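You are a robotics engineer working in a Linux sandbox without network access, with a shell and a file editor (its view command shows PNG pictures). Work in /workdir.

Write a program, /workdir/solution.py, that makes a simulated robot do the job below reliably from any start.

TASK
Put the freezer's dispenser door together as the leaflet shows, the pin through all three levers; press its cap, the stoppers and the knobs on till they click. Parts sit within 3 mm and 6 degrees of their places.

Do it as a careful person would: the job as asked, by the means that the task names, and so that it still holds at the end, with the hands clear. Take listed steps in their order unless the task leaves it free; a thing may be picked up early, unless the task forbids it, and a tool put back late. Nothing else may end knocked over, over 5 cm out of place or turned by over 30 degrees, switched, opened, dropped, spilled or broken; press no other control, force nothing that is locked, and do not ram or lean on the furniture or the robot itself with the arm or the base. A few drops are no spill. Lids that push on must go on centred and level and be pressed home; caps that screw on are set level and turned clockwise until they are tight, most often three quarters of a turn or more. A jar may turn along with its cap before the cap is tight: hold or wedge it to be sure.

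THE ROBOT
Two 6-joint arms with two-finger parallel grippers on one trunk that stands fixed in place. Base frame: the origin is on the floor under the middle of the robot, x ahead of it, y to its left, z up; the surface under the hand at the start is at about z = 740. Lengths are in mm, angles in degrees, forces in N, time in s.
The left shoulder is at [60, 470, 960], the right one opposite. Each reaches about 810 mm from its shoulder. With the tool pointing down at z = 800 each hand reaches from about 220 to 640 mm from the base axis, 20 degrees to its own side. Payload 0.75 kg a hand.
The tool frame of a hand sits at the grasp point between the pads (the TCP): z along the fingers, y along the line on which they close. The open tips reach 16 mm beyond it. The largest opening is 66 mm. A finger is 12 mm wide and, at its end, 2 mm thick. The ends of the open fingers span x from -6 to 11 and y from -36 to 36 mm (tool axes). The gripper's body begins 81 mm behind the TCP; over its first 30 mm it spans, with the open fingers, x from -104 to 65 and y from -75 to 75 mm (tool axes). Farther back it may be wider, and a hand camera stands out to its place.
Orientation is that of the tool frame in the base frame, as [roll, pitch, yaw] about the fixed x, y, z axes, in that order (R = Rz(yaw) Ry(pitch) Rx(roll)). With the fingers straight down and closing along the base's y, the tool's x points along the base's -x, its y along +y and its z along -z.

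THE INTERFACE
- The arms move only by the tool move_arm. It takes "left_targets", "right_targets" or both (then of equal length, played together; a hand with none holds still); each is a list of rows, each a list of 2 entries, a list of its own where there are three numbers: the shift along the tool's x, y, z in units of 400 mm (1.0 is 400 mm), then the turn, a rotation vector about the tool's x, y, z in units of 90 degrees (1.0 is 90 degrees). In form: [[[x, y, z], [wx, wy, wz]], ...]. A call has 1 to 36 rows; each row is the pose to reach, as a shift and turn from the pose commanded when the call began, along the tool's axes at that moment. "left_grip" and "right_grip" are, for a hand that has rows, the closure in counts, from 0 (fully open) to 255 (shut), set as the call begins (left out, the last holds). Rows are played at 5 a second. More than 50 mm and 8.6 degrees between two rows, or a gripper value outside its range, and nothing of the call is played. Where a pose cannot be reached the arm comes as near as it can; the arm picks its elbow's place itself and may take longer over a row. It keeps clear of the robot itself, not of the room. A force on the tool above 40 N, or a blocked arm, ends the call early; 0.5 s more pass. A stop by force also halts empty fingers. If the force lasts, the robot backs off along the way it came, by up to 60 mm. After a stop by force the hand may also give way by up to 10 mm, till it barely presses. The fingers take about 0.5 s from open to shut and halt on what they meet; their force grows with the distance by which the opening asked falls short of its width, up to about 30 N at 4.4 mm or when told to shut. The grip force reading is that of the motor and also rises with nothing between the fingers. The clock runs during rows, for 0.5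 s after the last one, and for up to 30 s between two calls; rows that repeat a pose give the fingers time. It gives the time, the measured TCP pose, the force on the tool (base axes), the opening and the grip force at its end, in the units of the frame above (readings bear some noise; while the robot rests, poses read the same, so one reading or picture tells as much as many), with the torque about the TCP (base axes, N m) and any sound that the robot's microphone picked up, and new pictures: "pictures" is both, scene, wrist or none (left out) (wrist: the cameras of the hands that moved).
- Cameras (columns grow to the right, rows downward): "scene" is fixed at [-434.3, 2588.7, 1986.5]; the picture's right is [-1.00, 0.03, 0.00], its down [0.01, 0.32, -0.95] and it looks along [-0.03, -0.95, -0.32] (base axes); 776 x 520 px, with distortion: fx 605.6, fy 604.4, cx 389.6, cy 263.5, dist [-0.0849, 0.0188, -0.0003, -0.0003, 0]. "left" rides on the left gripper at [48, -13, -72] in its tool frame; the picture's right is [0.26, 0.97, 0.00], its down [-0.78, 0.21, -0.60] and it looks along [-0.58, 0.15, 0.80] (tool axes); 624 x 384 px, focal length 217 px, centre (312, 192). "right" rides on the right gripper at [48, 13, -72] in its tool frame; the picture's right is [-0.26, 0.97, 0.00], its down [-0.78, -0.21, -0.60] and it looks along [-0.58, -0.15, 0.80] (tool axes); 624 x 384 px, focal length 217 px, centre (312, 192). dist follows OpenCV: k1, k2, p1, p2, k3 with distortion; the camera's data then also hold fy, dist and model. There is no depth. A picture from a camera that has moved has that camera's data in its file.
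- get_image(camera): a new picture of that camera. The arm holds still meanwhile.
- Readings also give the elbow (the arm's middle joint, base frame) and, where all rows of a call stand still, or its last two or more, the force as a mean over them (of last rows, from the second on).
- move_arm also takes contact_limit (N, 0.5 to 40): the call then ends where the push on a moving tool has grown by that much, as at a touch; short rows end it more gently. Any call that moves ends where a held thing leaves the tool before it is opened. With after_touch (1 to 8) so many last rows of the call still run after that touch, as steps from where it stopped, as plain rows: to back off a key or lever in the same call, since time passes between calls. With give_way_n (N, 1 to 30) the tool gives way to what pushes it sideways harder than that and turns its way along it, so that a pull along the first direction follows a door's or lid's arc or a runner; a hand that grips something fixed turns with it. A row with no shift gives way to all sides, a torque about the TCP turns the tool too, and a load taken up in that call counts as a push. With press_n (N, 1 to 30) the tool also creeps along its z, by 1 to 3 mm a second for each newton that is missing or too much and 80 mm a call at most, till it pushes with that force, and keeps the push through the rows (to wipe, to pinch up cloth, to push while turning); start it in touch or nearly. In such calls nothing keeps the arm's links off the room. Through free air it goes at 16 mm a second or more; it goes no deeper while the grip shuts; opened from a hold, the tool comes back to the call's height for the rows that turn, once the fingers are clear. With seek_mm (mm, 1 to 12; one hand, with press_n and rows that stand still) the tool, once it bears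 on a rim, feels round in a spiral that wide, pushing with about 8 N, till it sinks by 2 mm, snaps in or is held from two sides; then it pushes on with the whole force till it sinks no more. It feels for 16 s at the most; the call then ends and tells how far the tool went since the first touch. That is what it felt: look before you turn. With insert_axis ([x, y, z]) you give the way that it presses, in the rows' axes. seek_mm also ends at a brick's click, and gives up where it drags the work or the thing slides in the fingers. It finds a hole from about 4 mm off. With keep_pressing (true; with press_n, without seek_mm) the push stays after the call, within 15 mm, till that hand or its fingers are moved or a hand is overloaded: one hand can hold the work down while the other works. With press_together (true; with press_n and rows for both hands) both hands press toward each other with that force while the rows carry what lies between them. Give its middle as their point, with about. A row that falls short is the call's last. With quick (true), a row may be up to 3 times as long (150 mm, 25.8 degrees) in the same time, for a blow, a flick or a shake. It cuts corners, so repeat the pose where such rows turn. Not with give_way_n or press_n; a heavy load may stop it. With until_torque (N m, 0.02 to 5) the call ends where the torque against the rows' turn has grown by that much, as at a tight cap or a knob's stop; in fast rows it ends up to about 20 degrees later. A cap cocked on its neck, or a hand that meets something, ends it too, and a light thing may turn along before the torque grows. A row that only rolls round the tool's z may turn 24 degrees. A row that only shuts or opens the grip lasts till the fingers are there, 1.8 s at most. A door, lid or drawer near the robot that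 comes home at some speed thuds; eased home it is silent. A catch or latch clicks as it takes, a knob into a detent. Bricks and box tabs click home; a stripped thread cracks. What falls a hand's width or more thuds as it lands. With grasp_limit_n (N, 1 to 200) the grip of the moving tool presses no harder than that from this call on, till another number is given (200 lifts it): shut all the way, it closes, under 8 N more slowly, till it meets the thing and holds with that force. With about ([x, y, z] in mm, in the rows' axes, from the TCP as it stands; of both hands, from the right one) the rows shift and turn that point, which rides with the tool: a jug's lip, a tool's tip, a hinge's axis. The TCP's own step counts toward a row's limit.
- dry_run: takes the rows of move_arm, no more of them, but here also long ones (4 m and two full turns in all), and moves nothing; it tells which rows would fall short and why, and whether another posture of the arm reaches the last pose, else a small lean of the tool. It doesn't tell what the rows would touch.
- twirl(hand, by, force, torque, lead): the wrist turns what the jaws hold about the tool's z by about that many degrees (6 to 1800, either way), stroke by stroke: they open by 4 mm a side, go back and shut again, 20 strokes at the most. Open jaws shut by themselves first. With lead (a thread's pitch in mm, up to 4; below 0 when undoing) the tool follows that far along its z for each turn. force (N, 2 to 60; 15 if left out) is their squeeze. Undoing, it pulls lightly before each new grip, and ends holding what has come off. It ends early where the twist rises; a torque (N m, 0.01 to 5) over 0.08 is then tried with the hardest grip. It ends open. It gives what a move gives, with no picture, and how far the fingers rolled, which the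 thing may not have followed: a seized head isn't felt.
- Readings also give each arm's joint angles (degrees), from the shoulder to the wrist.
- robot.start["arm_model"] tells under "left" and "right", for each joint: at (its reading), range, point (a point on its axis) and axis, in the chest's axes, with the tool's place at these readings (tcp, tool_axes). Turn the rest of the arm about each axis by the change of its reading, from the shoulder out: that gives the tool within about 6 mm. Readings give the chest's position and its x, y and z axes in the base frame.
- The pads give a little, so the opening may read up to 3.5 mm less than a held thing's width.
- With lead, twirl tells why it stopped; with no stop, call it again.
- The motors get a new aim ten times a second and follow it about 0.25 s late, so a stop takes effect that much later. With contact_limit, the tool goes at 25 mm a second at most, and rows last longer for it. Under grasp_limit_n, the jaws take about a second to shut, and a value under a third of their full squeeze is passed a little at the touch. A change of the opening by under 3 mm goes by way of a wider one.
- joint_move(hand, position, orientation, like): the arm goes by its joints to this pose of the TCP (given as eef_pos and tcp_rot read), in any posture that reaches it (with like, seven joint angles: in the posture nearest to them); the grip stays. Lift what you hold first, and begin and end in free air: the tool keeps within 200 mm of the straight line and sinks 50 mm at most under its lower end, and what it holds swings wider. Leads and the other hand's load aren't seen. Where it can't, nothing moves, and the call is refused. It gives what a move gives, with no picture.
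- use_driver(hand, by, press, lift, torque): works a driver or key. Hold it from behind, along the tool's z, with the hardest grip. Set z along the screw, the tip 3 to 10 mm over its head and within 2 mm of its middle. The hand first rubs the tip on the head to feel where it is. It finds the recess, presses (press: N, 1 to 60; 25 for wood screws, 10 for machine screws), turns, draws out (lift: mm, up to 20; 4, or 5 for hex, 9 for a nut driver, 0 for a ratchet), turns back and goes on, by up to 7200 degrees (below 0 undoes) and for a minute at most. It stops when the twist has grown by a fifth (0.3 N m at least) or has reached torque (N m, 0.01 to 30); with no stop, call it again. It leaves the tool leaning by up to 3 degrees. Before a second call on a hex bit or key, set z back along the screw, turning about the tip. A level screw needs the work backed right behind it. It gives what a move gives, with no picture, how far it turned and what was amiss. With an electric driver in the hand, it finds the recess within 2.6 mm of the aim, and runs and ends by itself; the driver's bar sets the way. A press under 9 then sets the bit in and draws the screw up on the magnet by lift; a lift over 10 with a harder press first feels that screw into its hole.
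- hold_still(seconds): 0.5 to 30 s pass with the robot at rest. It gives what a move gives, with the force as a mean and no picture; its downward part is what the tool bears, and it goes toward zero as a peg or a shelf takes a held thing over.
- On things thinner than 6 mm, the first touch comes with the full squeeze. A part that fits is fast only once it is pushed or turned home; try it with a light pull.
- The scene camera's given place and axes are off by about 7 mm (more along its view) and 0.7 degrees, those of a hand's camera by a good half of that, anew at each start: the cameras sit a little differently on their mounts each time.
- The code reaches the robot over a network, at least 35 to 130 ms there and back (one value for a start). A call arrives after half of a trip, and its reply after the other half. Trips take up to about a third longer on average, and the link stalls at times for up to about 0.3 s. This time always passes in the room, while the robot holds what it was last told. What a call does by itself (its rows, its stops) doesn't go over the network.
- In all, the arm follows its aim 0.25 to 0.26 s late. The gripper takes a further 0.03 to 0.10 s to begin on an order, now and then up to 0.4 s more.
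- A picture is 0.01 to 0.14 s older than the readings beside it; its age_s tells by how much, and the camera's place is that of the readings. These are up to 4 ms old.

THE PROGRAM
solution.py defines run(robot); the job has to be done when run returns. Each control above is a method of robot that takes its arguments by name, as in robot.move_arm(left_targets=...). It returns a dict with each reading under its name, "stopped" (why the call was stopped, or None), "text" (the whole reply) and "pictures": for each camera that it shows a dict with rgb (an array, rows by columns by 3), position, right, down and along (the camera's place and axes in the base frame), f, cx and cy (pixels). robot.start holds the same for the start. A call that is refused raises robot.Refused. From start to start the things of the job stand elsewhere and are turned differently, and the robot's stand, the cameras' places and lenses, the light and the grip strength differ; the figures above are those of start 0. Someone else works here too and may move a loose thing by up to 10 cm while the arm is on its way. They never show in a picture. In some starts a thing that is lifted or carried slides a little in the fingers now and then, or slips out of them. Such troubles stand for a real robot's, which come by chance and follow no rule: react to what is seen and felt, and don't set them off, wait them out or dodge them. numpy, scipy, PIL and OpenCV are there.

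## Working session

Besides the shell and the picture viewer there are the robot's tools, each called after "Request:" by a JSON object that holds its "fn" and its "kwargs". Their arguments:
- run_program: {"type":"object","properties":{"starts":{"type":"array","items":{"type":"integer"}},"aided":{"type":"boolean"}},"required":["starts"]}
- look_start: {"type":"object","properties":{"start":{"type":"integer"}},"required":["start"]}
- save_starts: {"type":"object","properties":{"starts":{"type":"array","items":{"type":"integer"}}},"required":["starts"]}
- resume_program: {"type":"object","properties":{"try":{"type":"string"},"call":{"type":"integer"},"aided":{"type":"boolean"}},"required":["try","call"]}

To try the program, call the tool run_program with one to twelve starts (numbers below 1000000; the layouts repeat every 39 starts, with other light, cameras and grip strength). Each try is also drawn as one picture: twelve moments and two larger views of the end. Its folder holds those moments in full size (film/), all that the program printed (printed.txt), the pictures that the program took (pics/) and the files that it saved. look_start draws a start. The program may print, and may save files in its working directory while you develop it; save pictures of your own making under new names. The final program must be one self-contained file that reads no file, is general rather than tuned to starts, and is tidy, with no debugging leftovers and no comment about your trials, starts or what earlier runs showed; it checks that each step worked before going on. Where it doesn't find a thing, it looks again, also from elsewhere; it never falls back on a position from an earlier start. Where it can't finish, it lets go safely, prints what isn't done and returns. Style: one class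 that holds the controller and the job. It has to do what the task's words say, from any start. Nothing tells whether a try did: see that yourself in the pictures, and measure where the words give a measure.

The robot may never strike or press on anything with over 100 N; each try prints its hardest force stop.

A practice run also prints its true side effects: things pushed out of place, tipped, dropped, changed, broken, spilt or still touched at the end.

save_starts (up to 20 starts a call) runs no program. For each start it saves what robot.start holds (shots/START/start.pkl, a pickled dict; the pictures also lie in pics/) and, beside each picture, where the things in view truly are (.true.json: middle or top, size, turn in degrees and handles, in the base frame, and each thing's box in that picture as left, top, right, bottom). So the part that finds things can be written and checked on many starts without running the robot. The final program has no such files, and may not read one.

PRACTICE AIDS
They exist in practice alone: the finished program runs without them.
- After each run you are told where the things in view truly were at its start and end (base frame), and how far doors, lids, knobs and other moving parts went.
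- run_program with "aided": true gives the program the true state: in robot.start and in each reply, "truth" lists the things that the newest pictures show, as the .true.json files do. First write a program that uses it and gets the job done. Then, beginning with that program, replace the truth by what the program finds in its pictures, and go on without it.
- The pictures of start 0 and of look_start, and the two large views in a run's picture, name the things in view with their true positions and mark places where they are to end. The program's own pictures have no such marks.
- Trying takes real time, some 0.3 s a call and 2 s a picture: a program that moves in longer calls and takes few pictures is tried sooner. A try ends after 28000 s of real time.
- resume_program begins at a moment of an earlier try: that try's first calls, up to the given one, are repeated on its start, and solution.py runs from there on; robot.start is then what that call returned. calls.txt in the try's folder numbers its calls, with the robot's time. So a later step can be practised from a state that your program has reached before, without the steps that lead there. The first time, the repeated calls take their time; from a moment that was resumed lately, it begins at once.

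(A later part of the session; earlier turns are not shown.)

```bash
cd /workdir && cat src/g_plan.py src/i_job.py src/j_main.py src/z_run.py
```

```text
    # ------------------------------------------------------------ planning

    def strain(self, arm, poses):
        """A cost for each of many tool poses. It grows near the joints' ends and near poses that haven't worked; it is
        infinite out of reach and in the table."""
        costs = np.full(poses.shape[:-2], np.inf)
        above = (poses[..., 2, :3] @ CORNERS.T).min(-1) + poses[..., 2, 3] > TABLE
        if above.any():
            q = self.posture(arm, poses[above])
            margin = joint_margin(q)
            costs[above] = np.where(margin > 1, ((14 - margin).clip(0) / 6)**2 + (q[:, 3] / 120)**2 + (q[:, 5] / 170)**2, np.inf)
        for T in arm.shunned:
            costs += 6 * (norm(poses[..., :3, 3] - T[:3, 3]) < 15) * ((poses * T)[..., :3, :3].sum((-2, -1)) > 2.85)
        return costs

    def way_out(self, arm, T, opening, part):
        """The cost of having the open hand round a part at T, and the best shift that takes the hand away."""
        gap, best = self.gap(arm, T, opening, part), (np.inf, None)
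        if gap > 1:
            level = abs(T[2, 1]) < 0.1
            for way in (-T[:3, 2], unit(Z - T[:3, 2]), Z)[:3 if level else 1]:
                if joint_margin(self.posture(arm, pose(way * AWAY) @ T)) > 0:
                    least = min(gap, *(self.gap(arm, pose(way * AWAY * k / 3) @ T, opening, part) for k in (1, 2, 3)))
                    best = min(best, (tightness(least), way * AWAY), key=lambda choice: choice[0])
                    if least == gap:
                        break
        return best

    def pick_cost(self, arm, T, part):
        return self.way_out(arm, T, open_width(part.kind, T), part)[0]

    def seat_cost(self, arm, T, part, seat):
        """The cost of bringing a part to its seat with the tool ending at T."""
        cost = self.way_out(arm, T, part.kind.width + 10, part)[0] if arm.hand in part.kind.hands else np.inf
        for share in (1, 0.5) if cost < np.inf else ():
            before = pose(-seat[:3, :3] @ part.kind.way * (part.kind.travel + HOVER) * share) @ T
            cost = max(cost, tightness(self.gap(arm, before, part.kind.width, part)), self.strain(arm, before))
        return cost

    def cheapest(self, arm, poses, cost_of, budget=np.inf):
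        """The cost and the index of the best of these tool poses, if it is within the budget."""
        strains, best = self.strain(arm, poses), (np.inf, None)
        for k in np.argsort(strains):
            if strains[k] >= min(budget, best[0] - 0.3):
                break
            cost = strains[k] + cost_of(poses[k])
            if cost < min(budget, best[0]):
                best = cost, k
        return best

    def plan_seat(self, arm, part, hold, seat):
        """The cost of seating a part that is so held, and how it is to be turned there."""
        turns = part.kind.turns
        cost, k = self.cheapest(arm, seat @ turns @ inv(hold), lambda T: self.seat_cost(arm, T, part, seat))
        return cost, turns[k or 0]

    def grasp_costs(self, part, seat):
        """For each arm and grasp, the cost of getting a part so held to the seat, straight or with a new grip."""
        holds, which = np.unique(part.kind.holds, axis=0, return_inverse=True)
        straight = np.array([[self.plan_seat(arm, part, inv(hold), seat)[0] for hold in holds] for arm in self.arms])
        straight = straight[:, which.ravel()]
        return part.kind.costs + np.minimum(straight, (part.kind.costs + straight).min() + DETOUR)

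    def plan_grasp(self, part, place, costs, budget=np.inf):
        """The best arm and grasp for a part at this place, if there is one within the budget."""
        kind, best = part.kind, None
        picks = place @ kind.turns @ kind.grasps[:, None]
        bounds = costs + [self.strain(arm, picks).min(1) for arm in self.arms]
        for side, k in ranked(bounds):
            if bounds[side, k] >= budget:
                break
            arm = self.arms[side]
            cost, turn = self.cheapest(arm, picks[k], lambda T: self.pick_cost(arm, T, part), budget - costs[side, k])
            if turn is not None:
                best = Record(part=part, arm=arm, cost=costs[side, k] + cost, costs=costs,
                              grasp=kind.turns[turn] @ kind.grasps[k], hold=inv(kind.turns[turn] @ kind.holds[k]))
                budget = best.cost - 0.3
        return best

    def plan_fetch(self, parts, costs):
        """The best arm and grasp for any of these parts."""
        best = None
        for part in parts:
            best = self.plan_grasp(part, part.pose, costs, best.cost if best else np.inf) or best
        if best is None:
            raise RuntimeError("no hand can get at the part")
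        return best

    def plan_set_down(self, arm, costs):
        """Where on the table the held part is best put, standing if possible, to be gripped anew."""
        part, kind = arm.held, arm.held.kind
        others = self.obstacles(arm)
        spots = np.array([pose(spot) for spot in self.spots])
        crowds = np.array([25 - room(spot[None] + Z * 90, -60, others) for spot in self.spots]) / 10
        best = np.inf, None
        for rests in filter(None, (kind.rests[:1], kind.rests[1:])):
            poses = all_round(rests, len(kind.turns), 24)
            places, crowd = (spots[:, None] @ poses).reshape(-1, 4, 4), crowds.repeat(len(poses))
            bounds = crowd + self.strain(arm, places[:, None] @ (kind.turns @ inv(arm.hold))).min(1)
            places, crowd, bounds = (array[bounds < np.inf] for array in (places, crowd, bounds))
            bounds += self.onward_costs(kind, places, costs)
            for k in np.argsort(bounds):
                if bounds[k] >= best[0] - 1.5:
                    break
                if room(apply(places[k], kind.cloud), 0, others, 0) < 20:
                    continue
                cost, turn = self.cheapest(arm, places[k] @ kind.turns @ inv(arm.hold), lambda T: self.pick_cost(arm, T, part))
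                plan = turn is not None and self.plan_grasp(part, places[k], costs, best[0] - cost - crowd[k])
                if plan:
                    best = crowd[k] + cost + plan.cost, places[k] @ kind.turns[turn]
            if best[1] is not None:
                return best[1]
        raise RuntimeError("there is no room to set the part down")

    def onward_costs(self, kind, places, costs):
        """For each place, about what it costs at least to take a part on from there."""
        onward = np.full(len(places), costs.max())
        for side, k in ranked(costs):
            if costs[side, k] >= onward.min(initial=np.inf) + 4 or not len(places):
                break
            strains = self.strain(self.arms[side], places[:, None] @ (kind.turns @ kind.grasps[k]))
            onward = np.minimum(onward, costs[side, k] + strains.min(1))
        return onward

    def plan_press(self, arms, part, depth):
        """The best arm and tool pose for pushing a part on by so much with the shut fingertips."""
        way, plans = part.pose[:3, :3] @ part.kind.way, []
        poses = part.pose @ part.kind.crown @ PRESSES
        for arm in arms:
            def cost_of(T):
                ends = pose(-way * HOVER) @ T, pose(way * depth) @ T
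                return (between(T[:3, 2], way) / 30)**2 + max(
                    self.strain(arm, end) + tightness(self.gap(arm, end, 0, part)) for end in ends)
            cost, k = self.cheapest(arm, poses, cost_of)
            if k is not None:
                plans.append((cost, arm, poses[k]))
        if not plans:
            raise RuntimeError("there is no room to press the part")
        return min(plans, key=lambda plan: plan[0])[1:]

    # ------------------------------------------------------------ the job

    def holder(self):
        return next((arm for arm in self.arms if arm.held), None)

    def nearer_arm(self, task):
        return self.right if (task.seat @ task.kind.crown)[1, 3] < -1 else self.left

    def loose(self, task):
        return [part for part in self.things if part.kind is task.kind and part.colour == task.colour and part.seat is None]

    def fetch(self, task):
        """Gets a part for the step into a hand that can seat it, if need be by way of a place on the table."""
        if not self.loose(task):
            raise RuntimeError("the part isn't to be seen")
        seat = self.aim_of(task)
        costs = self.grasp_costs(self.holder().held if self.holder() else self.loose(task)[0], seat)
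        if costs.min() == np.inf:
            raise RuntimeError("there is no room for a hand at the seat")
        for patience in (3, 6, 12, 24, 48):
            arm = self.holder() or self.pick(self.plan_fetch(self.loose(task), costs))
            cost, turn = self.plan_seat(arm, arm.held, arm.hold, seat)
            if arm.firm and cost < costs.min() + DETOUR + patience:
                return arm, turn
            self.set_down(arm, self.plan_set_down(arm, costs))
        raise RuntimeError("the part can't be gripped in a way that fits its seat")

    def put_in(self, task):
        """Puts a part into its place; gives the arm that did it."""
        for attempt in range(4):
            arm, turn = self.fetch(task)
            if self.insert(arm, task, turn, attempt > 0):
                return arm
        raise RuntimeError("the part doesn't go in")

    def do_step(self, task):
        """Puts the step's part in, looks whether it is home and presses it till it is."""
        arm = self.put_in(task) if task.part is None else self.nearer_arm(task)
        if task.kind is PIN:
            arm = self.press_home(task)
        for pressed in range(3):
            error = self.inspect(arm, task)
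            self.note('RESULT', task.name, error, task.clicked)
            if error is None:
                self.things.remove(task.part)
                task.part = None
                raise RuntimeError("the part isn't in its place")
            home = error[:3] @ task.kind.way > -1.8
            task.done = (home or task.clicked) if pressed else (home and task.clicked == task.kind.clicks)
            if task.done:
                return
            arm = self.press_home(task)
        raise RuntimeError("the part doesn't go home")

    def recover(self):
        """After a mishap: draws the hands back, and looks over the table anew unless a part is still held."""
        for arm in self.arms:
            arm.stays = False
            self.drive(arm, [arm.q])
            if self.way_gap(arm, arm.q) < 15 and not arm.held:
                self.drive(arm, self.line(arm, self.tool(arm) @ pose(-Z * 30), 10))
        if not self.holder():
            self.views = []
            self.look_over_table()

    def assemble(self, task):
        for attempt in range(6):
            try:
                if attempt:
                    self.recover()
                self.do_step(task)
                break
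            except self.mishaps as mishap:
                print(f"{task.name}: {mishap}")
        return task.done

    def prepare(self):
        """Finds the door, calibrates the arms on it and finds the parts."""
        for arm in self.arms:
            self.wake(arm)
        self.survey(SURVEY)
        for arm in self.arms:
            self.fit_mount(arm)
        if not self.find_door():
            self.survey(SECOND_SURVEY[:4])
            if not self.find_door():
                raise RuntimeError("the door isn't to be seen")
        self.find_furniture()
        for arm in self.arms[::-1]:
            if not self.study_door(arm):
                raise RuntimeError("the door doesn't show well enough")
        self.look_over_table()

    def review(self):
        """Looks at every part once more, and presses home what the later steps have loosened."""
        for task in self.steps[::-1]:
            error = self.inspect(self.nearer_arm(task), task)
            self.note('REVIEW', task.name, error)
            if error is not None and error[:3] @ task.kind.way < -2.2:
                task.done = False
                self.assemble(task)

    def clear_hands(self):
        """Puts down what is still held and takes both hands away."""
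        for arm in self.arms:
            arm.stays = False
        for arm in self.arms:
            try:
                if arm.held:
                    self.set_down(arm, self.plan_set_down(arm, np.array([arm.held.kind.costs] * 2)))
                self.park(arm)
            except self.mishaps as mishap:
                print(f"{arm.hand} hand: {mishap}")

    def work(self):
        try:
            self.prepare()
            if all(self.assemble(task) for task in self.steps):
                self.review()
        except self.mishaps as mishap:
            print(mishap)
        self.clear_hands()
        undone = [task.name for task in self.steps if not task.done]
        print("Not done: " + ", ".join(undone) if undone else "The door is put together.")


def run(robot):
    DoorAssembly(robot).work()
```

```bash
cd /workdir && cat src/h_skill.py
```

```text
    # ------------------------------------------------------------ handling parts

    def measure(self, views, thing, guess, *spreads):
        """The thing's pose as the views show it, or None if it isn't there. Each further spread is tried as long as
        the fit leaves a doubt."""
        best = 0.3, None
        for k, spread in enumerate(spreads):
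            fit = locate(views, thing.shape, guess, spread, self.blockers(thing), 4 + 8 * k)
            self.fitted(views, thing, guess, fit)
            if fit.seen > 12 and fit.surprise < 30 and fit.score - 0.003 * fit.surprise - 0.03 * k > best[0]:
                best = fit.score - 0.003 * fit.surprise, fit.pose
            if best[0] > 0.46:
                break
        return best[1]

    def measure_hold(self, arm, views, doubt=1):
        """Measures how the part lies in the fingers, where it may also have slid down or twisted; gives how far
        its nose is from where it was thought to be."""
        tool, kind = self.tool(arm), arm.held.kind
        guess, grip = tool @ arm.hold, inv(arm.hold) @ pose(PAD)
        down = np.r_[grip[:3, :3] @ (tool[2, :3] * (1, 0, 1)), 0, 0, 0]
        near = (spread_about(grip, np.array([0.8, 0.3, 0.8, 0.6, 1.2, 0.8]) * doubt) + np.outer(down, down) * 4.5**2
                + spread_about(pose(grip[:3, 3]), (0, 0, 0, 0, 0, 5 if kind is LEVER else 0)))
        wide = 2 * near + np.outer(down, down) * 20**2 + spread_about(grip, (2, 0, 2, 0, 7, 0))
        found = self.measure(views, arm.held, guess, near, wide)
        if found is None:
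            arm.firm = False
            return np.inf
        arm.hold = inv(tool) @ found
        arm.firm = norm(apply(arm.hold, arm.gripped) - PAD) < 12
        return norm(apply(found, kind.nose) - apply(guess, kind.nose))

    def measure_seated(self, views, part):
        """Measures where a part sits on the door; False if it doesn't show there."""
        found = self.measure(views, part, part.pose, np.r_[0.7 + 2.5 * np.abs(part.kind.way), 1.2, 1.2, 1.2])
        if found is not None:
            part.pose, part.seat = found, inv(self.door.pose) @ found
        return found is not None

    def seat_of(self, task):
        """Where a step's part belongs, on the door and on the part that it sits on."""
        seat = self.door.pose @ task.seat
        if task.base and task.base.part:
            seat[:3, 3] = (task.base.part.pose @ inv(task.base.seat) @ task.seat)[:3, 3]
        return seat

    def aim_of(self, task):
        """Where the hand lets go of a step's part."""
        return self.seat_of(task) @ pose(Z * task.kind.short)

    def pick(self, plan):
        """Takes a fresh look at the part, grips it and lifts it."""
        arm, part = plan.arm, plan.part
        self.park(self.other(arm))
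        opening = open_width(part.kind, part.pose @ plan.grasp)
        away = self.way_out(arm, part.pose @ plan.grasp, opening, part)[1]
        self.set_opening(arm, opening)
        arm.shunned.append(part.pose @ plan.grasp)
        if not self.travel(arm, pose(away) @ part.pose @ plan.grasp):
            raise RuntimeError("there is no way to the part")
        spread = spread_about(inv(part.pose) @ pose(apply(part.pose, part.middle)), (4, 4, 1.2, 0.4, 0.4, 3))
        found = self.measure([self.look(arm)], part, part.pose, spread)
        if found is None:
            raise RuntimeError("the part isn't where it was")
        if len(part.kind.turns) > 1:
            found = pose(apply(found, part.middle)) @ swing(part.pose[:3, 2], found[:3, 2]) @ pose(
                -apply(part.pose, part.middle)) @ part.pose
        part.pose, T = found, found @ plan.grasp
        if self.strain(arm, T) + self.pick_cost(arm, T, part) == np.inf:
            return self.pick(self.plan_fetch([part], plan.costs))
        self.move(arm, pose(away * 0.55) @ T, 2, way=unit(away))
        self.move(arm, T, 1.2)
        self.set_opening(arm, 0)
        if abs(arm.opening + 1.5 - part.kind.width) > 5:
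            self.set_opening(arm, opening)
            self.move(arm, pose(away) @ T)
            raise RuntimeError("the fingers missed the part")
        arm.shunned.pop()
        arm.held, arm.hold = part, inv(self.tool(arm)) @ T @ plan.hold
        arm.gripped, arm.firm = apply(inv(plan.hold), PAD), False
        self.lift(arm, T, away)
        self.measure_hold(arm, [self.look(arm)], 2 + abs(T[2, 1]) * 20)
        return arm

    def lift(self, arm, T, away):
        """Lifts the part straight up from T if there is room for that, else by the shift given."""
        poses = [pose(Z * (10 + AWAY * share)) @ T for share in np.linspace(0, 1, 5)]
        needed = min(10, self.gap(arm, T, arm.opening) - 1)
        if any(self.strain(arm, end) == np.inf or self.gap(arm, end, arm.opening) < needed for end in poses):
            poses = [pose(Z * 10 + away * share) @ T for share in np.linspace(0, 1, 5)]
        self.drive(arm, [self.posture(arm, end) for end in poses])

    def push(self, arm, goal, way, most, stride, rise=4):
        """Goes along the way to the goal, pushing harder, up to most N, where it is held up; a click ends it too.
        Gives how far it is from the goal then."""
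        force, clicks, missing = 0, self.clicks, (goal - self.tool(arm))[:3, 3] @ way
        while missing > 0.4 and force <= most and self.clicks == clicks:
            lead = min(missing, stride if force == 0 else 3)
            done = self.drive(arm, self.line(arm, pose(way * (lead - missing)) @ goal, 3), way * force)
            before, missing = missing, (goal - self.tool(arm))[:3, 3] @ way
            self.note('push', force, missing, self.reply[arm.hand + '_ft_force'], (self.tool(arm) - goal)[:3, 3])
            if not done:
                break
            if before - missing < 0.4 * lead:
                force += rise
            elif before - missing > lead + 1:
                force = max(0, force - rise / 2)
        return missing

    def let_go(self, arm):
        """Takes the load off, opens the fingers and draws the hand back."""
        part, opening = arm.held, arm.held.kind.width + 10
        self.drive(arm, [arm.q])
        T = self.tool(arm)
        part.pose = T @ arm.hold
        away = self.way_out(arm, T, opening, part)[1]
        arm.held, arm.stays = None, False
        self.set_opening(arm, opening)
        self.move(arm, pose(-T[:3, 2] * AWAY if away is None else away) @ T)

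    def set_down(self, arm, place):
        """Puts the held part on the table, feeling for it from higher up if the part's hold isn't known."""
        part = arm.held
        arm.shunned.append(place @ inv(arm.hold))
        if not self.travel(arm, pose(Z * (25 if arm.firm else AWAY)) @ arm.shunned[-1]):
            raise RuntimeError("there is no way to set the part down")
        if self.measure_hold(arm, [self.look(arm)]) < np.inf:
            self.move(arm, pose(Z * 5) @ place @ inv(arm.hold), 2)
        self.push(arm, pose(-Z * 6) @ place @ inv(arm.hold), -Z, 0, 3)
        self.let_go(arm)
        arm.shunned.pop()
        part.pose = place

    def press(self, arms, part, depth):
        """Sets the shut fingertips of one of these arms before a part that is to be pushed on by so much."""
        arm, T = self.plan_press(arms, part, depth)
        way = part.pose[:3, :3] @ part.kind.way
        self.park(self.other(arm))
        self.set_opening(arm, 0)
        if not self.travel(arm, pose(-way * HOVER) @ T):
            raise RuntimeError("there is no way to the part")
        self.move(arm, pose(-way * 5) @ T, 1.2, Z * 16, way)
        return arm, pose(way * depth) @ T, way

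    def back_off(self, arm, way):
        arm.stays = False
        self.drive(arm, [arm.q])
        self.move(arm, pose(-way * HOVER) @ self.tool(arm))

    def press_home(self, task):
        """Pushes a part that is in its place the rest of its way, with the fingertips."""
        part, clicks = task.part, self.clicks
        depth = offset(inv(part.pose) @ self.seat_of(task))[:3] @ part.kind.way
        if part.kind is CAP:
            self.brace_pin(task.base.part)
        arm, goal, way = self.press([arm for arm in self.arms if arm.hand in part.kind.hands], part, depth)
        self.push(arm, pose(way * 4) @ goal, way, part.kind.force, 10, 5)
        task.clicked |= self.clicks > clicks
        part.pose = self.seat_of(task)
        part.seat = inv(self.door.pose) @ part.pose
        self.back_off(arm, way)
        if part.kind is CAP:
            self.back_off(self.right, -way)
        return arm

    def brace_pin(self, pin):
        """Holds the pin's head against the door with the right hand's fingertips."""
        arm, goal, way = self.press([self.right], pin, 0)
        self.push(arm, pose(way * 6) @ goal, way, CAP.force, 5, 8)
        arm.stays = True

    def sight(self, arm, task, witness, doubt=1):
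        """Looks at the door, the seat and the held part, also with the other hand as a witness; gives by how much
        the part had shifted in the fingers."""
        views = [self.look(arm) for arm in [arm] + [self.other(arm)] * witness]
        for view in views:
            self.sight_door(view)
        if task.base:
            self.measure_seated(views, task.base.part)
        return self.measure_hold(arm, views, doubt)

    def insert(self, arm, task, turn, wary):
        """Brings the held part before its seat, lines it up by sight and pushes it in. When wary, the other hand's
        camera looks on."""
        part, kind, other = arm.held, arm.held.kind, self.other(arm)
        way = self.seat_of(task)[:3, :3] @ kind.way

        def before(distance):
            return pose(-way * distance) @ self.aim_of(task) @ turn @ inv(arm.hold)

        self.park(other)
        arm.shunned.append(before(0))
        if not self.travel(arm, before(kind.travel + HOVER)):
            raise RuntimeError("there is no way to the seat")
        arm.stays = True
        mouth = apply(before(kind.travel) @ arm.hold, kind.nose)
        witness = (wary or kind is PIN) and kind is not CAP and self.face(other, mouth, 200, 25 * SIDE[other.hand], 48)
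        if kind is CAP:
            self.brace_pin(task.base.part)
        doubt = 2.5 if wary or kind is PIN else 1
        self.sight(arm, task, witness, doubt)
        for _ in range(4):
            if not arm.firm:
                raise RuntimeError("the part has shifted in the fingers")
            self.move(arm, before(kind.travel + 4), 0.9, apply(arm.hold, kind.nose), way)
            if self.sight(arm, task, witness, doubt) < 1.5:
                break
        else:
            raise RuntimeError("the part doesn't keep still in the fingers")
        nose = apply(arm.hold, kind.nose)
        miss = apply(self.tool(arm), nose) - apply(before(0), nose)
        if norm(np.cross(miss, way)) > 0.9:
            self.move(arm, before(kind.travel + 4), 0.7, nose, way)
        self.note('lined', apply(self.tool(arm), nose) - apply(before(kind.travel), nose))
        clicks, rise = self.clicks, min(4, kind.force / 3)
        entered = self.push(arm, before(kind.travel - 7), way, min(kind.force, 8), 4, rise) < 2.5
        if entered:
            if witness:
                self.park(other)
            entered = self.push(arm, before(0.5), way, min(kind.force, 16), 10, rise) < 6
        if entered and kind is LEVER:
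            entered = self.sight(arm, task, False) < np.inf and norm(
                apply(self.tool(arm) @ arm.hold, kind.nose) - apply(self.aim_of(task), kind.nose)) < 3.5
        if not entered:
            self.drive(arm, [arm.q])
            self.move(arm, pose(way * ((before(kind.travel + HOVER) - self.tool(arm))[:3, 3] @ way)) @ self.tool(arm))
            arm.stays = False
        elif not kind.short and self.clicks == clicks:
            self.push(arm, before(-4), way, kind.force, 3, 7)
        if kind is CAP:
            self.back_off(other, -way)
        if entered:
            task.clicked = self.clicks > clicks
            self.let_go(arm)
            arm.shunned.pop()
            task.part, part.pose = part, self.aim_of(task) if kind is PIN else self.seat_of(task)
            part.seat = inv(self.door.pose) @ part.pose
        return entered

    def inspect(self, arm, task):
        """How far a step's part is from its seat, in its own axes; None if it doesn't show there from anywhere."""
        crown = (task.part.pose @ task.kind.crown)[:3, 3]
        for turn in (None, 0, 40, -40):
            if turn is None or self.face(arm, crown - Z * 15, 170, turn, 40):
                view = self.look(arm)
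                self.sight_door(view)
                if task.base:
                    self.measure_seated([view], task.base.part)
                if self.measure_seated([view], task.part):
                    return offset(inv(self.seat_of(task)) @ task.part.pose)
        return None
```

Request:
{"fn": "run_program", "kwargs": {"starts": [41,46,47,48,49,50], "aided": true}}

```text
start 41: the program ran to its end; ended at 1096 s after 625 calls; force stops 0; side effects: none; picture: runs/022_start41/film.png
truly, at the start (base frame, mm): draw valve middle [482.0, 220.0, 784.0], turned -81.0 degrees; draw lever middle [402.0, 162.0, 785.0], turned 23.0 degrees; twist valve middle [506.0, 97.0, 784.0], turned -53.0 degrees; draw lever middle [325.0, -63.0, 785.0], turned -138.0 degrees; draw valve middle [287.0, 191.0, 784.0], turned -78.0 degrees; draw lever middle [587.0, 205.0, 785.0], turned -152.0 degrees; pivot pin middle [345.0, -326.0, 762.0], turned 0.0 degrees; lever knob middle [600.0, -216.0, 761.0], turned -10.0 degrees; lever knob middle [394.0, -399.0, 761.0], turned -172.0 degrees; lever knob middle [433.0, -325.0, 761.0], turned -45.0 degrees; prime stopper middle [577.0, -18.0, 764.0], turned -101.0 degrees; prime stopper middle [576.0, -121.0, 764.0], turned -35.0 degrees; pin cap middle [306.0, 49.0, 752.0], turned -111.0 degrees; dispenser door middle [469.0, -100.0, 809.0], turned -90.0 degrees
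truly, at the end (base frame, mm): draw valve middle [470.0, -45.0, 828.0], turned -105.0 degrees; draw lever middle [452.0, -100.0, 891.0], turned -90.0 degrees; twist valve middle [470.0, -100.0, 828.0], turned -95.0 degrees; draw lever middle [452.0, -45.0, 891.0], turned -90.0 degrees; draw valve middle [471.0, -155.0, 828.0], turned -150.0 degrees; draw lever middle [453.0, -156.0, 891.0], turned -90.0 degrees; pivot pin middle [436.0, -105.0, 857.0], turned 0.0 degrees; lever knob middle [444.0, -100.0, 942.0], turned -138.0 degrees; lever knob middle [445.0, -156.0, 942.0], turned -27.0 degrees; prime stopper middle [478.0, -184.0, 840.0], turned -126.0 degrees; prime stopper middle [478.0, -16.0, 840.0], turned -44.0 degrees; pin cap middle [436.0, -10.0, 857.0], turned 0.0 degrees; dispenser door middle [469.0, -100.0, 809.0], turned -90.0 degrees
middle lever: the part slipped out of the fingers
The door is put together.
off: 0 0 1 0 0 2 2 3 1 1 0 0 1
calls 625 pics 133 cpu 181

start 46: the program ran to its end; ended at 969 s after 544 calls; force stops 0; side effects: none; picture: runs/022_start46/film.png
truly, at the start (base frame, mm): draw valve middle [604.0, 361.0, 784.0], turned 126.0 degrees; draw lever middle [467.0, 420.0, 785.0], turned -80.0 degrees; twist valve middle [606.0, 31.0, 784.0], turned 89.0 degrees; draw lever middle [347.0, 280.0, 785.0], turned -101.0 degrees; draw valve middle [415.0, 276.0, 784.0], turned -3.0 degrees; draw lever middle [522.0, 226.0, 785.0], turned -155.0 degrees; pivot pin middle [346.0, -226.0, 762.0], turned 0.0 degrees; lever knob middle [560.0, -159.0, 761.0], turned 17.0 degrees; lever knob middle [585.0, -87.0, 761.0], turned -113.0 degrees; prime stopper middle [363.0, -20.0, 764.0], turned 174.0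 degrees; prime stopper middle [404.0, -210.0, 764.0], turned 122.0 degrees; pin cap middle [458.0, 334.0, 752.0], turned -15.0 degrees; dispenser door middle [469.0, 0.0, 809.0], turned -90.0 degrees
truly, at the end (base frame, mm): draw valve middle [469.0, 55.0, 828.0], turned 101.0 degrees; draw lever middle [452.0, 0.0, 891.0], turned -89.0 degrees; twist valve middle [470.0, 0.0, 828.0], turned 128.0 degrees; draw lever middle [451.0, 55.0, 891.0], turned -90.0 degrees; draw valve middle [470.0, -55.0, 828.0], turned -12.0 degrees; draw lever middle [451.0, -56.0, 891.0], turned -90.0 degrees; pivot pin middle [436.0, -5.0, 857.0], turned 0.0 degrees; lever knob middle [443.0, 55.0, 942.0], turned 23.0 degrees; lever knob middle [443.0, -56.0, 942.0], turned -81.0 degrees; prime stopper middle [477.0, 84.0, 840.0], turned -82.0 degrees; pin cap middle [435.0, 90.0, 857.0], turned 0.0 degrees
The door is put together.
off: 1 0 0 1 0 1 2 1 1 2 1 0 1
calls 544 pics 112 cpu 179

start 47: the program ran to its end; ended at 944 s after 540 calls; force stops 0; side effects: none; picture: runs/022_start47/film.png
truly, at the start (base frame, mm): draw valve middle [250.0, 27.0, 784.0], turned 53.0 degrees; draw lever middle [617.0, 396.0, 785.0], turned -115.0 degrees; twist valve middle [349.0, 307.0, 784.0], turned 154.0 degrees; draw lever middle [307.0, 210.0, 785.0], turned 179.0 degrees; draw valve middle [241.0, 309.0, 784.0], turned 80.0 degrees; draw lever middle [427.0, 243.0, 785.0], turned -14.0 degrees; pivot pin middle [295.0, -176.0, 762.0], turned 0.0 degrees; lever knob middle [445.0, -342.0, 761.0], turned -32.0 degrees; lever knob middle [529.0, -36.0, 761.0], turned -149.0 degrees; lever knob middle [511.0, -178.0, 761.0], turned 109.0 degrees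; prime stopper middle [504.0, -135.0, 764.0], turned 26.0 degrees; prime stopper middle [382.0, -309.0, 764.0], turned -116.0 degrees; dispenser door middle [419.0, 50.0, 809.0], turned -90.0 degrees; leaflet middle [703.0, 92.0, 873.0], turned -85.0 degrees
truly, at the end (base frame, mm): draw valve middle [420.0, 105.0, 828.0], turned 87.0 degrees; draw lever middle [402.0, 50.0, 891.0], turned -90.0 degrees; twist valve middle [420.0, 50.0, 828.0], turned 124.0 degrees; draw lever middle [402.0, -5.0, 891.0], turned -90.0 degrees; draw valve middle [421.0, -5.0, 828.0], turned 34.0 degrees; draw lever middle [401.0, 105.0, 891.0], turned -90.0 degrees; pivot pin middle [386.0, 45.0, 857.0], turned 0.0 degrees; lever knob middle [393.0, 105.0, 942.0], turned -85.0 degrees; lever knob middle [394.0, 50.0, 942.0], turned 177.0 degrees; lever knob middle [394.0, -5.0, 942.0], turned 134.0 degrees; prime stopper middle [428.0, 134.0, 840.0], turned -173.0 degrees; pin cap middle [386.0, 140.0, 857.0], turned 0.0 degrees; ring binder middle [720.0, -530.0, 899.0], turned -90.0 degrees; dispenser door middle [419.0, 50.0, 809.0], turned -90.0 degrees
The door is put together.
off: 0 0 1 0 0 1 2 2 1 1 1 0 0
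calls 540 pics 113 cpu 133

start 48: the program ran to its end; ended at 1040 s after 591 calls; force stops 0; side effects: none; picture: runs/022_start48/film.png
truly, at the start (base frame, mm): draw valve middle [502.0, 298.0, 784.0], turned 102.0 degrees; draw lever middle [315.0, 153.0, 785.0], turned -157.0 degrees; twist valve middle [371.0, 124.0, 784.0], turned -86.0 degrees; draw lever middle [521.0, 230.0, 785.0], turned -178.0 degrees; draw valve middle [566.0, 125.0, 784.0], turned 92.0 degrees; draw lever middle [282.0, -24.0, 785.0], turned -154.0 degrees; pivot pin middle [345.0, -326.0, 762.0], turned 0.0 degrees; lever knob middle [587.0, -173.0, 761.0], turned -83.0 degrees; lever knob middle [393.0, -42.0, 761.0], turned 175.0 degrees; prime stopper middle [576.0, -217.0, 764.0], turned -79.0 degrees; pin cap middle [301.0, -227.0, 752.0], turned -93.0 degrees; dispenser door middle [469.0, -100.0, 809.0], turned -90.0 degrees; leaflet middle [767.0, -102.0, 873.0], turned -92.0 degrees
truly, at the end (base frame, mm): draw valve middle [470.0, -155.0, 828.0], turned 38.0 degrees; draw lever middle [452.0, -155.0, 891.0], turned -90.0 degrees; twist valve middle [470.0, -100.0, 828.0], turned -142.0 degrees; draw lever middle [451.0, -99.0, 891.0], turned -90.0 degrees; draw valve middle [470.0, -45.0, 828.0], turned 60.0 degrees; draw lever middle [452.0, -45.0, 891.0], turned -90.0 degrees; pivot pin middle [436.0, -105.0, 857.0], turned 0.0 degrees; lever knob middle [443.0, -99.0, 942.0], turned -86.0 degrees; lever knob middle [444.0, -155.0, 942.0], turned -126.0 degrees; prime stopper middle [478.0, -184.0, 840.0], turned -46.0 degrees; prime stopper middle [478.0, -16.0, 840.0], turned -49.0 degrees; pin cap middle [436.0, -10.0,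 857.0], turned 0.0 degrees; dispenser door middle [469.0, -100.0, 809.0], turned -90.0 degrees
The door is put together.
off: 0 0 0 0 0 2 1 2 1 1 0 1 0
calls 591 pics 119 cpu 139

start 49: the program ran to its end; ended at 1014 s after 598 calls; force stops 0; side effects: none; picture: runs/022_start49/film.png
truly, at the start (base frame, mm): draw valve middle [367.0, 280.0, 784.0], turned 127.0 degrees; draw lever middle [400.0, 219.0, 785.0], turned -47.0 degrees; twist valve middle [358.0, 358.0, 784.0], turned -73.0 degrees; draw lever middle [366.0, 57.0, 785.0], turned 148.0 degrees; draw valve middle [613.0, 404.0, 784.0], turned -58.0 degrees; draw lever middle [646.0, 477.0, 785.0], turned -55.0 degrees; pivot pin middle [395.0, -176.0, 762.0], turned 0.0 degrees; lever knob middle [493.0, -166.0, 761.0], turned 0.0 degrees; lever knob middle [637.0, -296.0, 761.0], turned -169.0 degrees; lever knob middle [440.0, -300.0, 761.0], turned -67.0 degrees; prime stopper middle [660.0, -156.0, 764.0], turned 109.0 degrees; prime stopper middle [647.0, -340.0, 764.0], turned 97.0 degrees; pin cap middle [611.0, 323.0, 752.0], turned 111.0 degrees; dispenser door middle [519.0, 50.0, 809.0], turned -90.0 degrees
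truly, at the end (base frame, mm): draw valve middle [520.0, -5.0, 828.0], turned 127.0 degrees; draw lever middle [502.0, 51.0, 891.0], turned -90.0 degrees; twist valve middle [520.0, 50.0, 828.0], turned -96.0 degrees; draw lever middle [502.0, -4.0, 891.0], turned -90.0 degrees; draw valve middle [520.0, 105.0, 828.0], turned -82.0 degrees; draw lever middle [502.0, 106.0, 891.0], turned -90.0 degrees; pivot pin middle [486.0, 46.0, 857.0], turned 0.0 degrees; lever knob middle [494.0, 106.0, 942.0], turned 89.0 degrees; lever knob middle [494.0, 51.0, 942.0], turned -117.0 degrees; lever knob middle [494.0, -5.0, 942.0], turned 27.0 degrees; prime stopper middle [528.0, 134.0, 840.0], turned 121.0 degrees; pin cap middle [486.0, 143.0, 857.0], turned -180.0 degrees
The door is put together.
off: 0 0 0 0 0 2 2 2 1 3! 1 1 0
calls 598 pics 119 cpu 160

start 50: the program ran to its end; ended at 974 s after 572 calls; force stops 0; side effects: none; picture: runs/022_start50/film.png
truly, at the start (base frame, mm): draw valve middle [332.0, 19.0, 784.0], turned 0.0 degrees; draw lever middle [497.0, 216.0, 785.0], turned -145.0 degrees; twist valve middle [438.0, 242.0, 784.0], turned -97.0 degrees; draw lever middle [442.0, 323.0, 785.0], turned -35.0 degrees; draw valve middle [292.0, -32.0, 784.0], turned 58.0 degrees; draw lever middle [337.0, -90.0, 785.0], turned 85.0 degrees; pivot pin middle [345.0, -326.0, 762.0], turned 0.0 degrees; lever knob middle [614.0, -355.0, 761.0], turned 68.0 degrees; lever knob middle [429.0, -402.0, 761.0], turned 40.0 degrees; lever knob middle [633.0, -289.0, 761.0], turned -156.0 degrees; prime stopper middle [322.0, -195.0, 764.0], turned -61.0 degrees; prime stopper middle [619.0, -143.0, 764.0], turned 20.0 degrees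; pin cap middle [555.0, -50.0, 752.0], turned 20.0 degrees; dispenser door middle [469.0, -100.0, 809.0], turned -90.0 degrees
truly, at the end (base frame, mm): draw valve middle [470.0, -155.0, 828.0], turned -24.0 degrees; draw lever middle [452.0, -154.0, 891.0], turned -90.0 degrees; twist valve middle [470.0, -100.0, 828.0], turned -42.0 degrees; draw lever middle [451.0, -44.0, 891.0], turned -91.0 degrees; draw valve middle [470.0, -45.0, 828.0], turned 56.0 degrees; draw lever middle [452.0, -100.0, 891.0], turned -90.0 degrees; pivot pin middle [435.0, -104.0, 857.0], turned 0.0 degrees; lever knob middle [614.0, -355.0, 761.0], turned 68.0 degrees; lever knob middle [429.0, -402.0, 761.0], turned 40.0 degrees; prime stopper middle [478.0, -16.0, 840.0], turned -43.0 degrees; prime stopper middle [478.0, -184.0, 840.0], turned 108.0 degrees; pin cap middle [555.0, -50.0, 752.0], turned 20.0 degrees; dispenser door middle [469.0, -100.0, 809.0], turned -90.0 degrees
cap: no hand can get at the part
cap: no hand can get at the part
cap: no hand can get at the part
cap: no hand can get at the part
cap: no hand can get at the part
cap: no hand can get at the part
Not done: cap, cream knob, pink knob, brown knob
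off: 0 0 0 0 0 1 2 2 2 ? ? ? ?
calls 572 pics 144 cpu 167
```

```bash
cd /workdir; grep -n "RESULT\|REVIEW\|PLAN\|RELAY\|RECOVER\|FOUND" runs/022_start49/notes.txt | cut -c1-260; grep -v "^$" runs/022_start49/texts.txt | cut -c1-160 | tail -30
```

```text
125:[53] FOUND door(519,51) leaf(728,-76) foot(728,-76) bloc(816,-530) hold(545,-210) crad(395,-186) valv(611,406) valv(355,357) valv(364,279) stop(660,-155) stop(647,-339) pin(395,-79) cap(609,324) knob(494,-166) knob(637,-295) knob(440,-300) leve(374,70) lev
126:[53] PLAN white left 0.15 [611.  406.1] tilt 10.17 lean -0.03 head -8.02
148:[83] RESULT left valve [ 0.1 -0.  -0.3  0.2  0.5 -0. ] False
149:[83] PLAN blue left 0.52 [355.2 357.1] tilt 19.99 lean -0.02 head -40.01
175:[117] RESULT middle valve [ 0.1 -0.1 -0.6  0.7  0.6 -0. ] False
176:[117] PLAN white left 1.71 [364.5 279.1] tilt 30.17 lean 0.04 head -63.99
199:[154] RESULT right valve [ 0.1 -0.1 -0.5  0.9  0.3 -0. ] False
200:[154] PLAN red right 11.17 [ 647.2 -338.8] tilt 10.0 lean -0.04 head 15.97
203:[163] RELAY [340. -40. 740.] up 1.0
208:[172] PLAN red left 1.97 [340. -40.] tilt 10.0 lean 0.0 head -64.0
227:[201] RESULT left stopper [ 0.  -0.2 -0.3  0.   0.1  0. ] True
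228:[201] PLAN red right 5.05 [ 660.4 -154.6] tilt 29.95 lean -0.03 head 23.99
248:[231] RESULT right stopper [-0.1  0.3 -0.1 -0.4  0.3 -0. ] True
249:[231] PLAN steel left 0.01 [630.6 470.6] tilt 10.07 lean 0.13 head -4.43
275:[266] RESULT left lever [ 0.7  0.4  0.  -0.  -0.1 -0.3] False
276:[266] PLAN steel left 0.05 [386.4 207.7] tilt 9.96 lean 0.19 head -20.26
296:[296] RESULT middle lever [-0.7 -0.   0.2 -0.  -0.2  0. ] False
297:[296] PLAN steel left 0.85 [373.5  70.1] tilt 19.99 lean -0.07 head -145.17
318:[324] RESULT right lever [ 0.4  0.2 -0.3 -0.3 -0.1 -1.3] False
319:[324] PLAN steel right 4.58 [394.7 -78.5] tilt 19.52 lean -0.01 head -89.66
363:[385] RESULT pin [ 0.1 -0.  -1.   0.1  0.   0. ] False
364:[385] PLAN green left 2.98 [608.8 324. ] tilt 19.99 lean 0.02 head -15.99
393:[428] RESULT cap [-0.   0.  -2.3 -0.   0.1 -0. ] False
409:[456] RESULT cap [-0.4  0.5  0.2 -0.1 -0.3 -0. ] False
410:[456] PLAN cream right 4.08 [ 493.5 -166.5] tilt 49.97 lean 0.0 head -32.44
428:[481] RESULT cream knob [-0.4 -0.8  0.1  0.2 -0.1  0. ] True
429:[481] PLAN pink right 2.25 [ 637.1 -295.1] tilt 40.02 lean 0.01 head -4.23
450:[521] RESULT pink knob [ 0.3 -0.2  0.   0.   0.1  0. ] True
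451:[521] PLAN brown right 1.45 [ 440.3 -300. ] tilt 30.07 lean 0.04 head -44.96
473:[556] RESULT brown knob [ 0.9  0.4 -0.9 -0.6  0.4  0. ] True
477:[557] REVIEW brown knob [ 1.1  0.5 -1.4 -1.   0.8  0.1]
484:[560] REVIEW pink knob [ 0.9 -0.9 -0.7  0.   0.1  0. ]
488:[561] REVIEW cream knob [-0.   0.2 -0.2  0.2  0.1  0.1]
495:[564] REVIEW cap [-0.3  0.4 -0.8  0.1 -0.3  0. ]
500:[567] REVIEW pin [-0.  -0.1  2.6 -0.  -0.1  0. ]
509:[580] RESULT pin [-0.  -0.  -0.1 -0.   0.  -0. ] False
512:[581] REVIEW right lever [ 1.   0.  -0.1  0.4 -0.4 -0.3]
517:[584] REVIEW middle lever [ 1.3  0.3 -0.1 -0.3 -0.6  0.3]
520:[585] REVIEW left lever [ 1.7  0.5 -0.4  0.3 -0.1  0.4]
525:[588] REVIEW right stopper [ 0.2  0.3 -0.6 -0.4  0.8 -0. ]
528:[589] REVIEW left stopper [ 0.1  0.2 -0.2 -0.4  0.2  0. ]
531:[590] REVIEW right valve [ 0.1  0.1 -1.2 -0.3  0.5  0. ]
536:[593] REVIEW middle valve [ 0.2  0.  -0.3  0.1  0.7  0. ]
541:[596] REVIEW left valve [ 0.2 -0.1 -0.9  0.9  1.  -0. ]
[571] TEXT right joints allow a turn about the tool's z of: [200.0, -150.0]
[571] TEXT stops so far: 2
[572] TEXT right joints allow a turn about the tool's z of: [190.0, -150.0]
[572] TEXT stops so far: 2
[573] TEXT right joints allow a turn about the tool's z of: [190.0, -150.0]
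[573] TEXT stops so far: 2
[574] TEXT right joints allow a turn about the tool's z of: [190.0, -150.0]
[574] TEXT stops so far: 2
[575] TEXT right joints allow a turn about the tool's z of: [190.0, -150.0]
[575] TEXT stops so far: 2
[576] TEXT right joints allow a turn about the tool's z of: [190.0, -150.0]
[576] TEXT stops so far: 2
[577] TEXT right joints allow a turn about the tool's z of: [190.0, -150.0]
[577] TEXT stops so far: 2
[578] TEXT right joints allow a turn about the tool's z of: [190.0, -150.0]
[578] TEXT stops so far: 2
[579] TEXT right joints allow a turn about the tool's z of: [190.0, -150.0]
[579] TEXT stops so far: 2
[583] TEXT left joints allow a turn about the tool's z of: [170.0, -170.0]
[583] TEXT stops so far: 2
[587] TEXT right joints allow a turn about the tool's z of: [180.0, -170.0]
[587] TEXT stops so far: 2
[592] TEXT left joints allow a turn about the tool's z of: [280.0, -70.0]
[592] TEXT stops so far: 2
[595] TEXT left joints allow a turn about the tool's z of: [130.0, -220.0]
[595] TEXT stops so far: 2
[597] TEXT left joints allow a turn about the tool's z of: [180.0, -160.0]
[597] TEXT stops so far: 2
[598] TEXT right joints allow a turn about the tool's z of: [170.0, -180.0]
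[598] TEXT stops so far: 2
```

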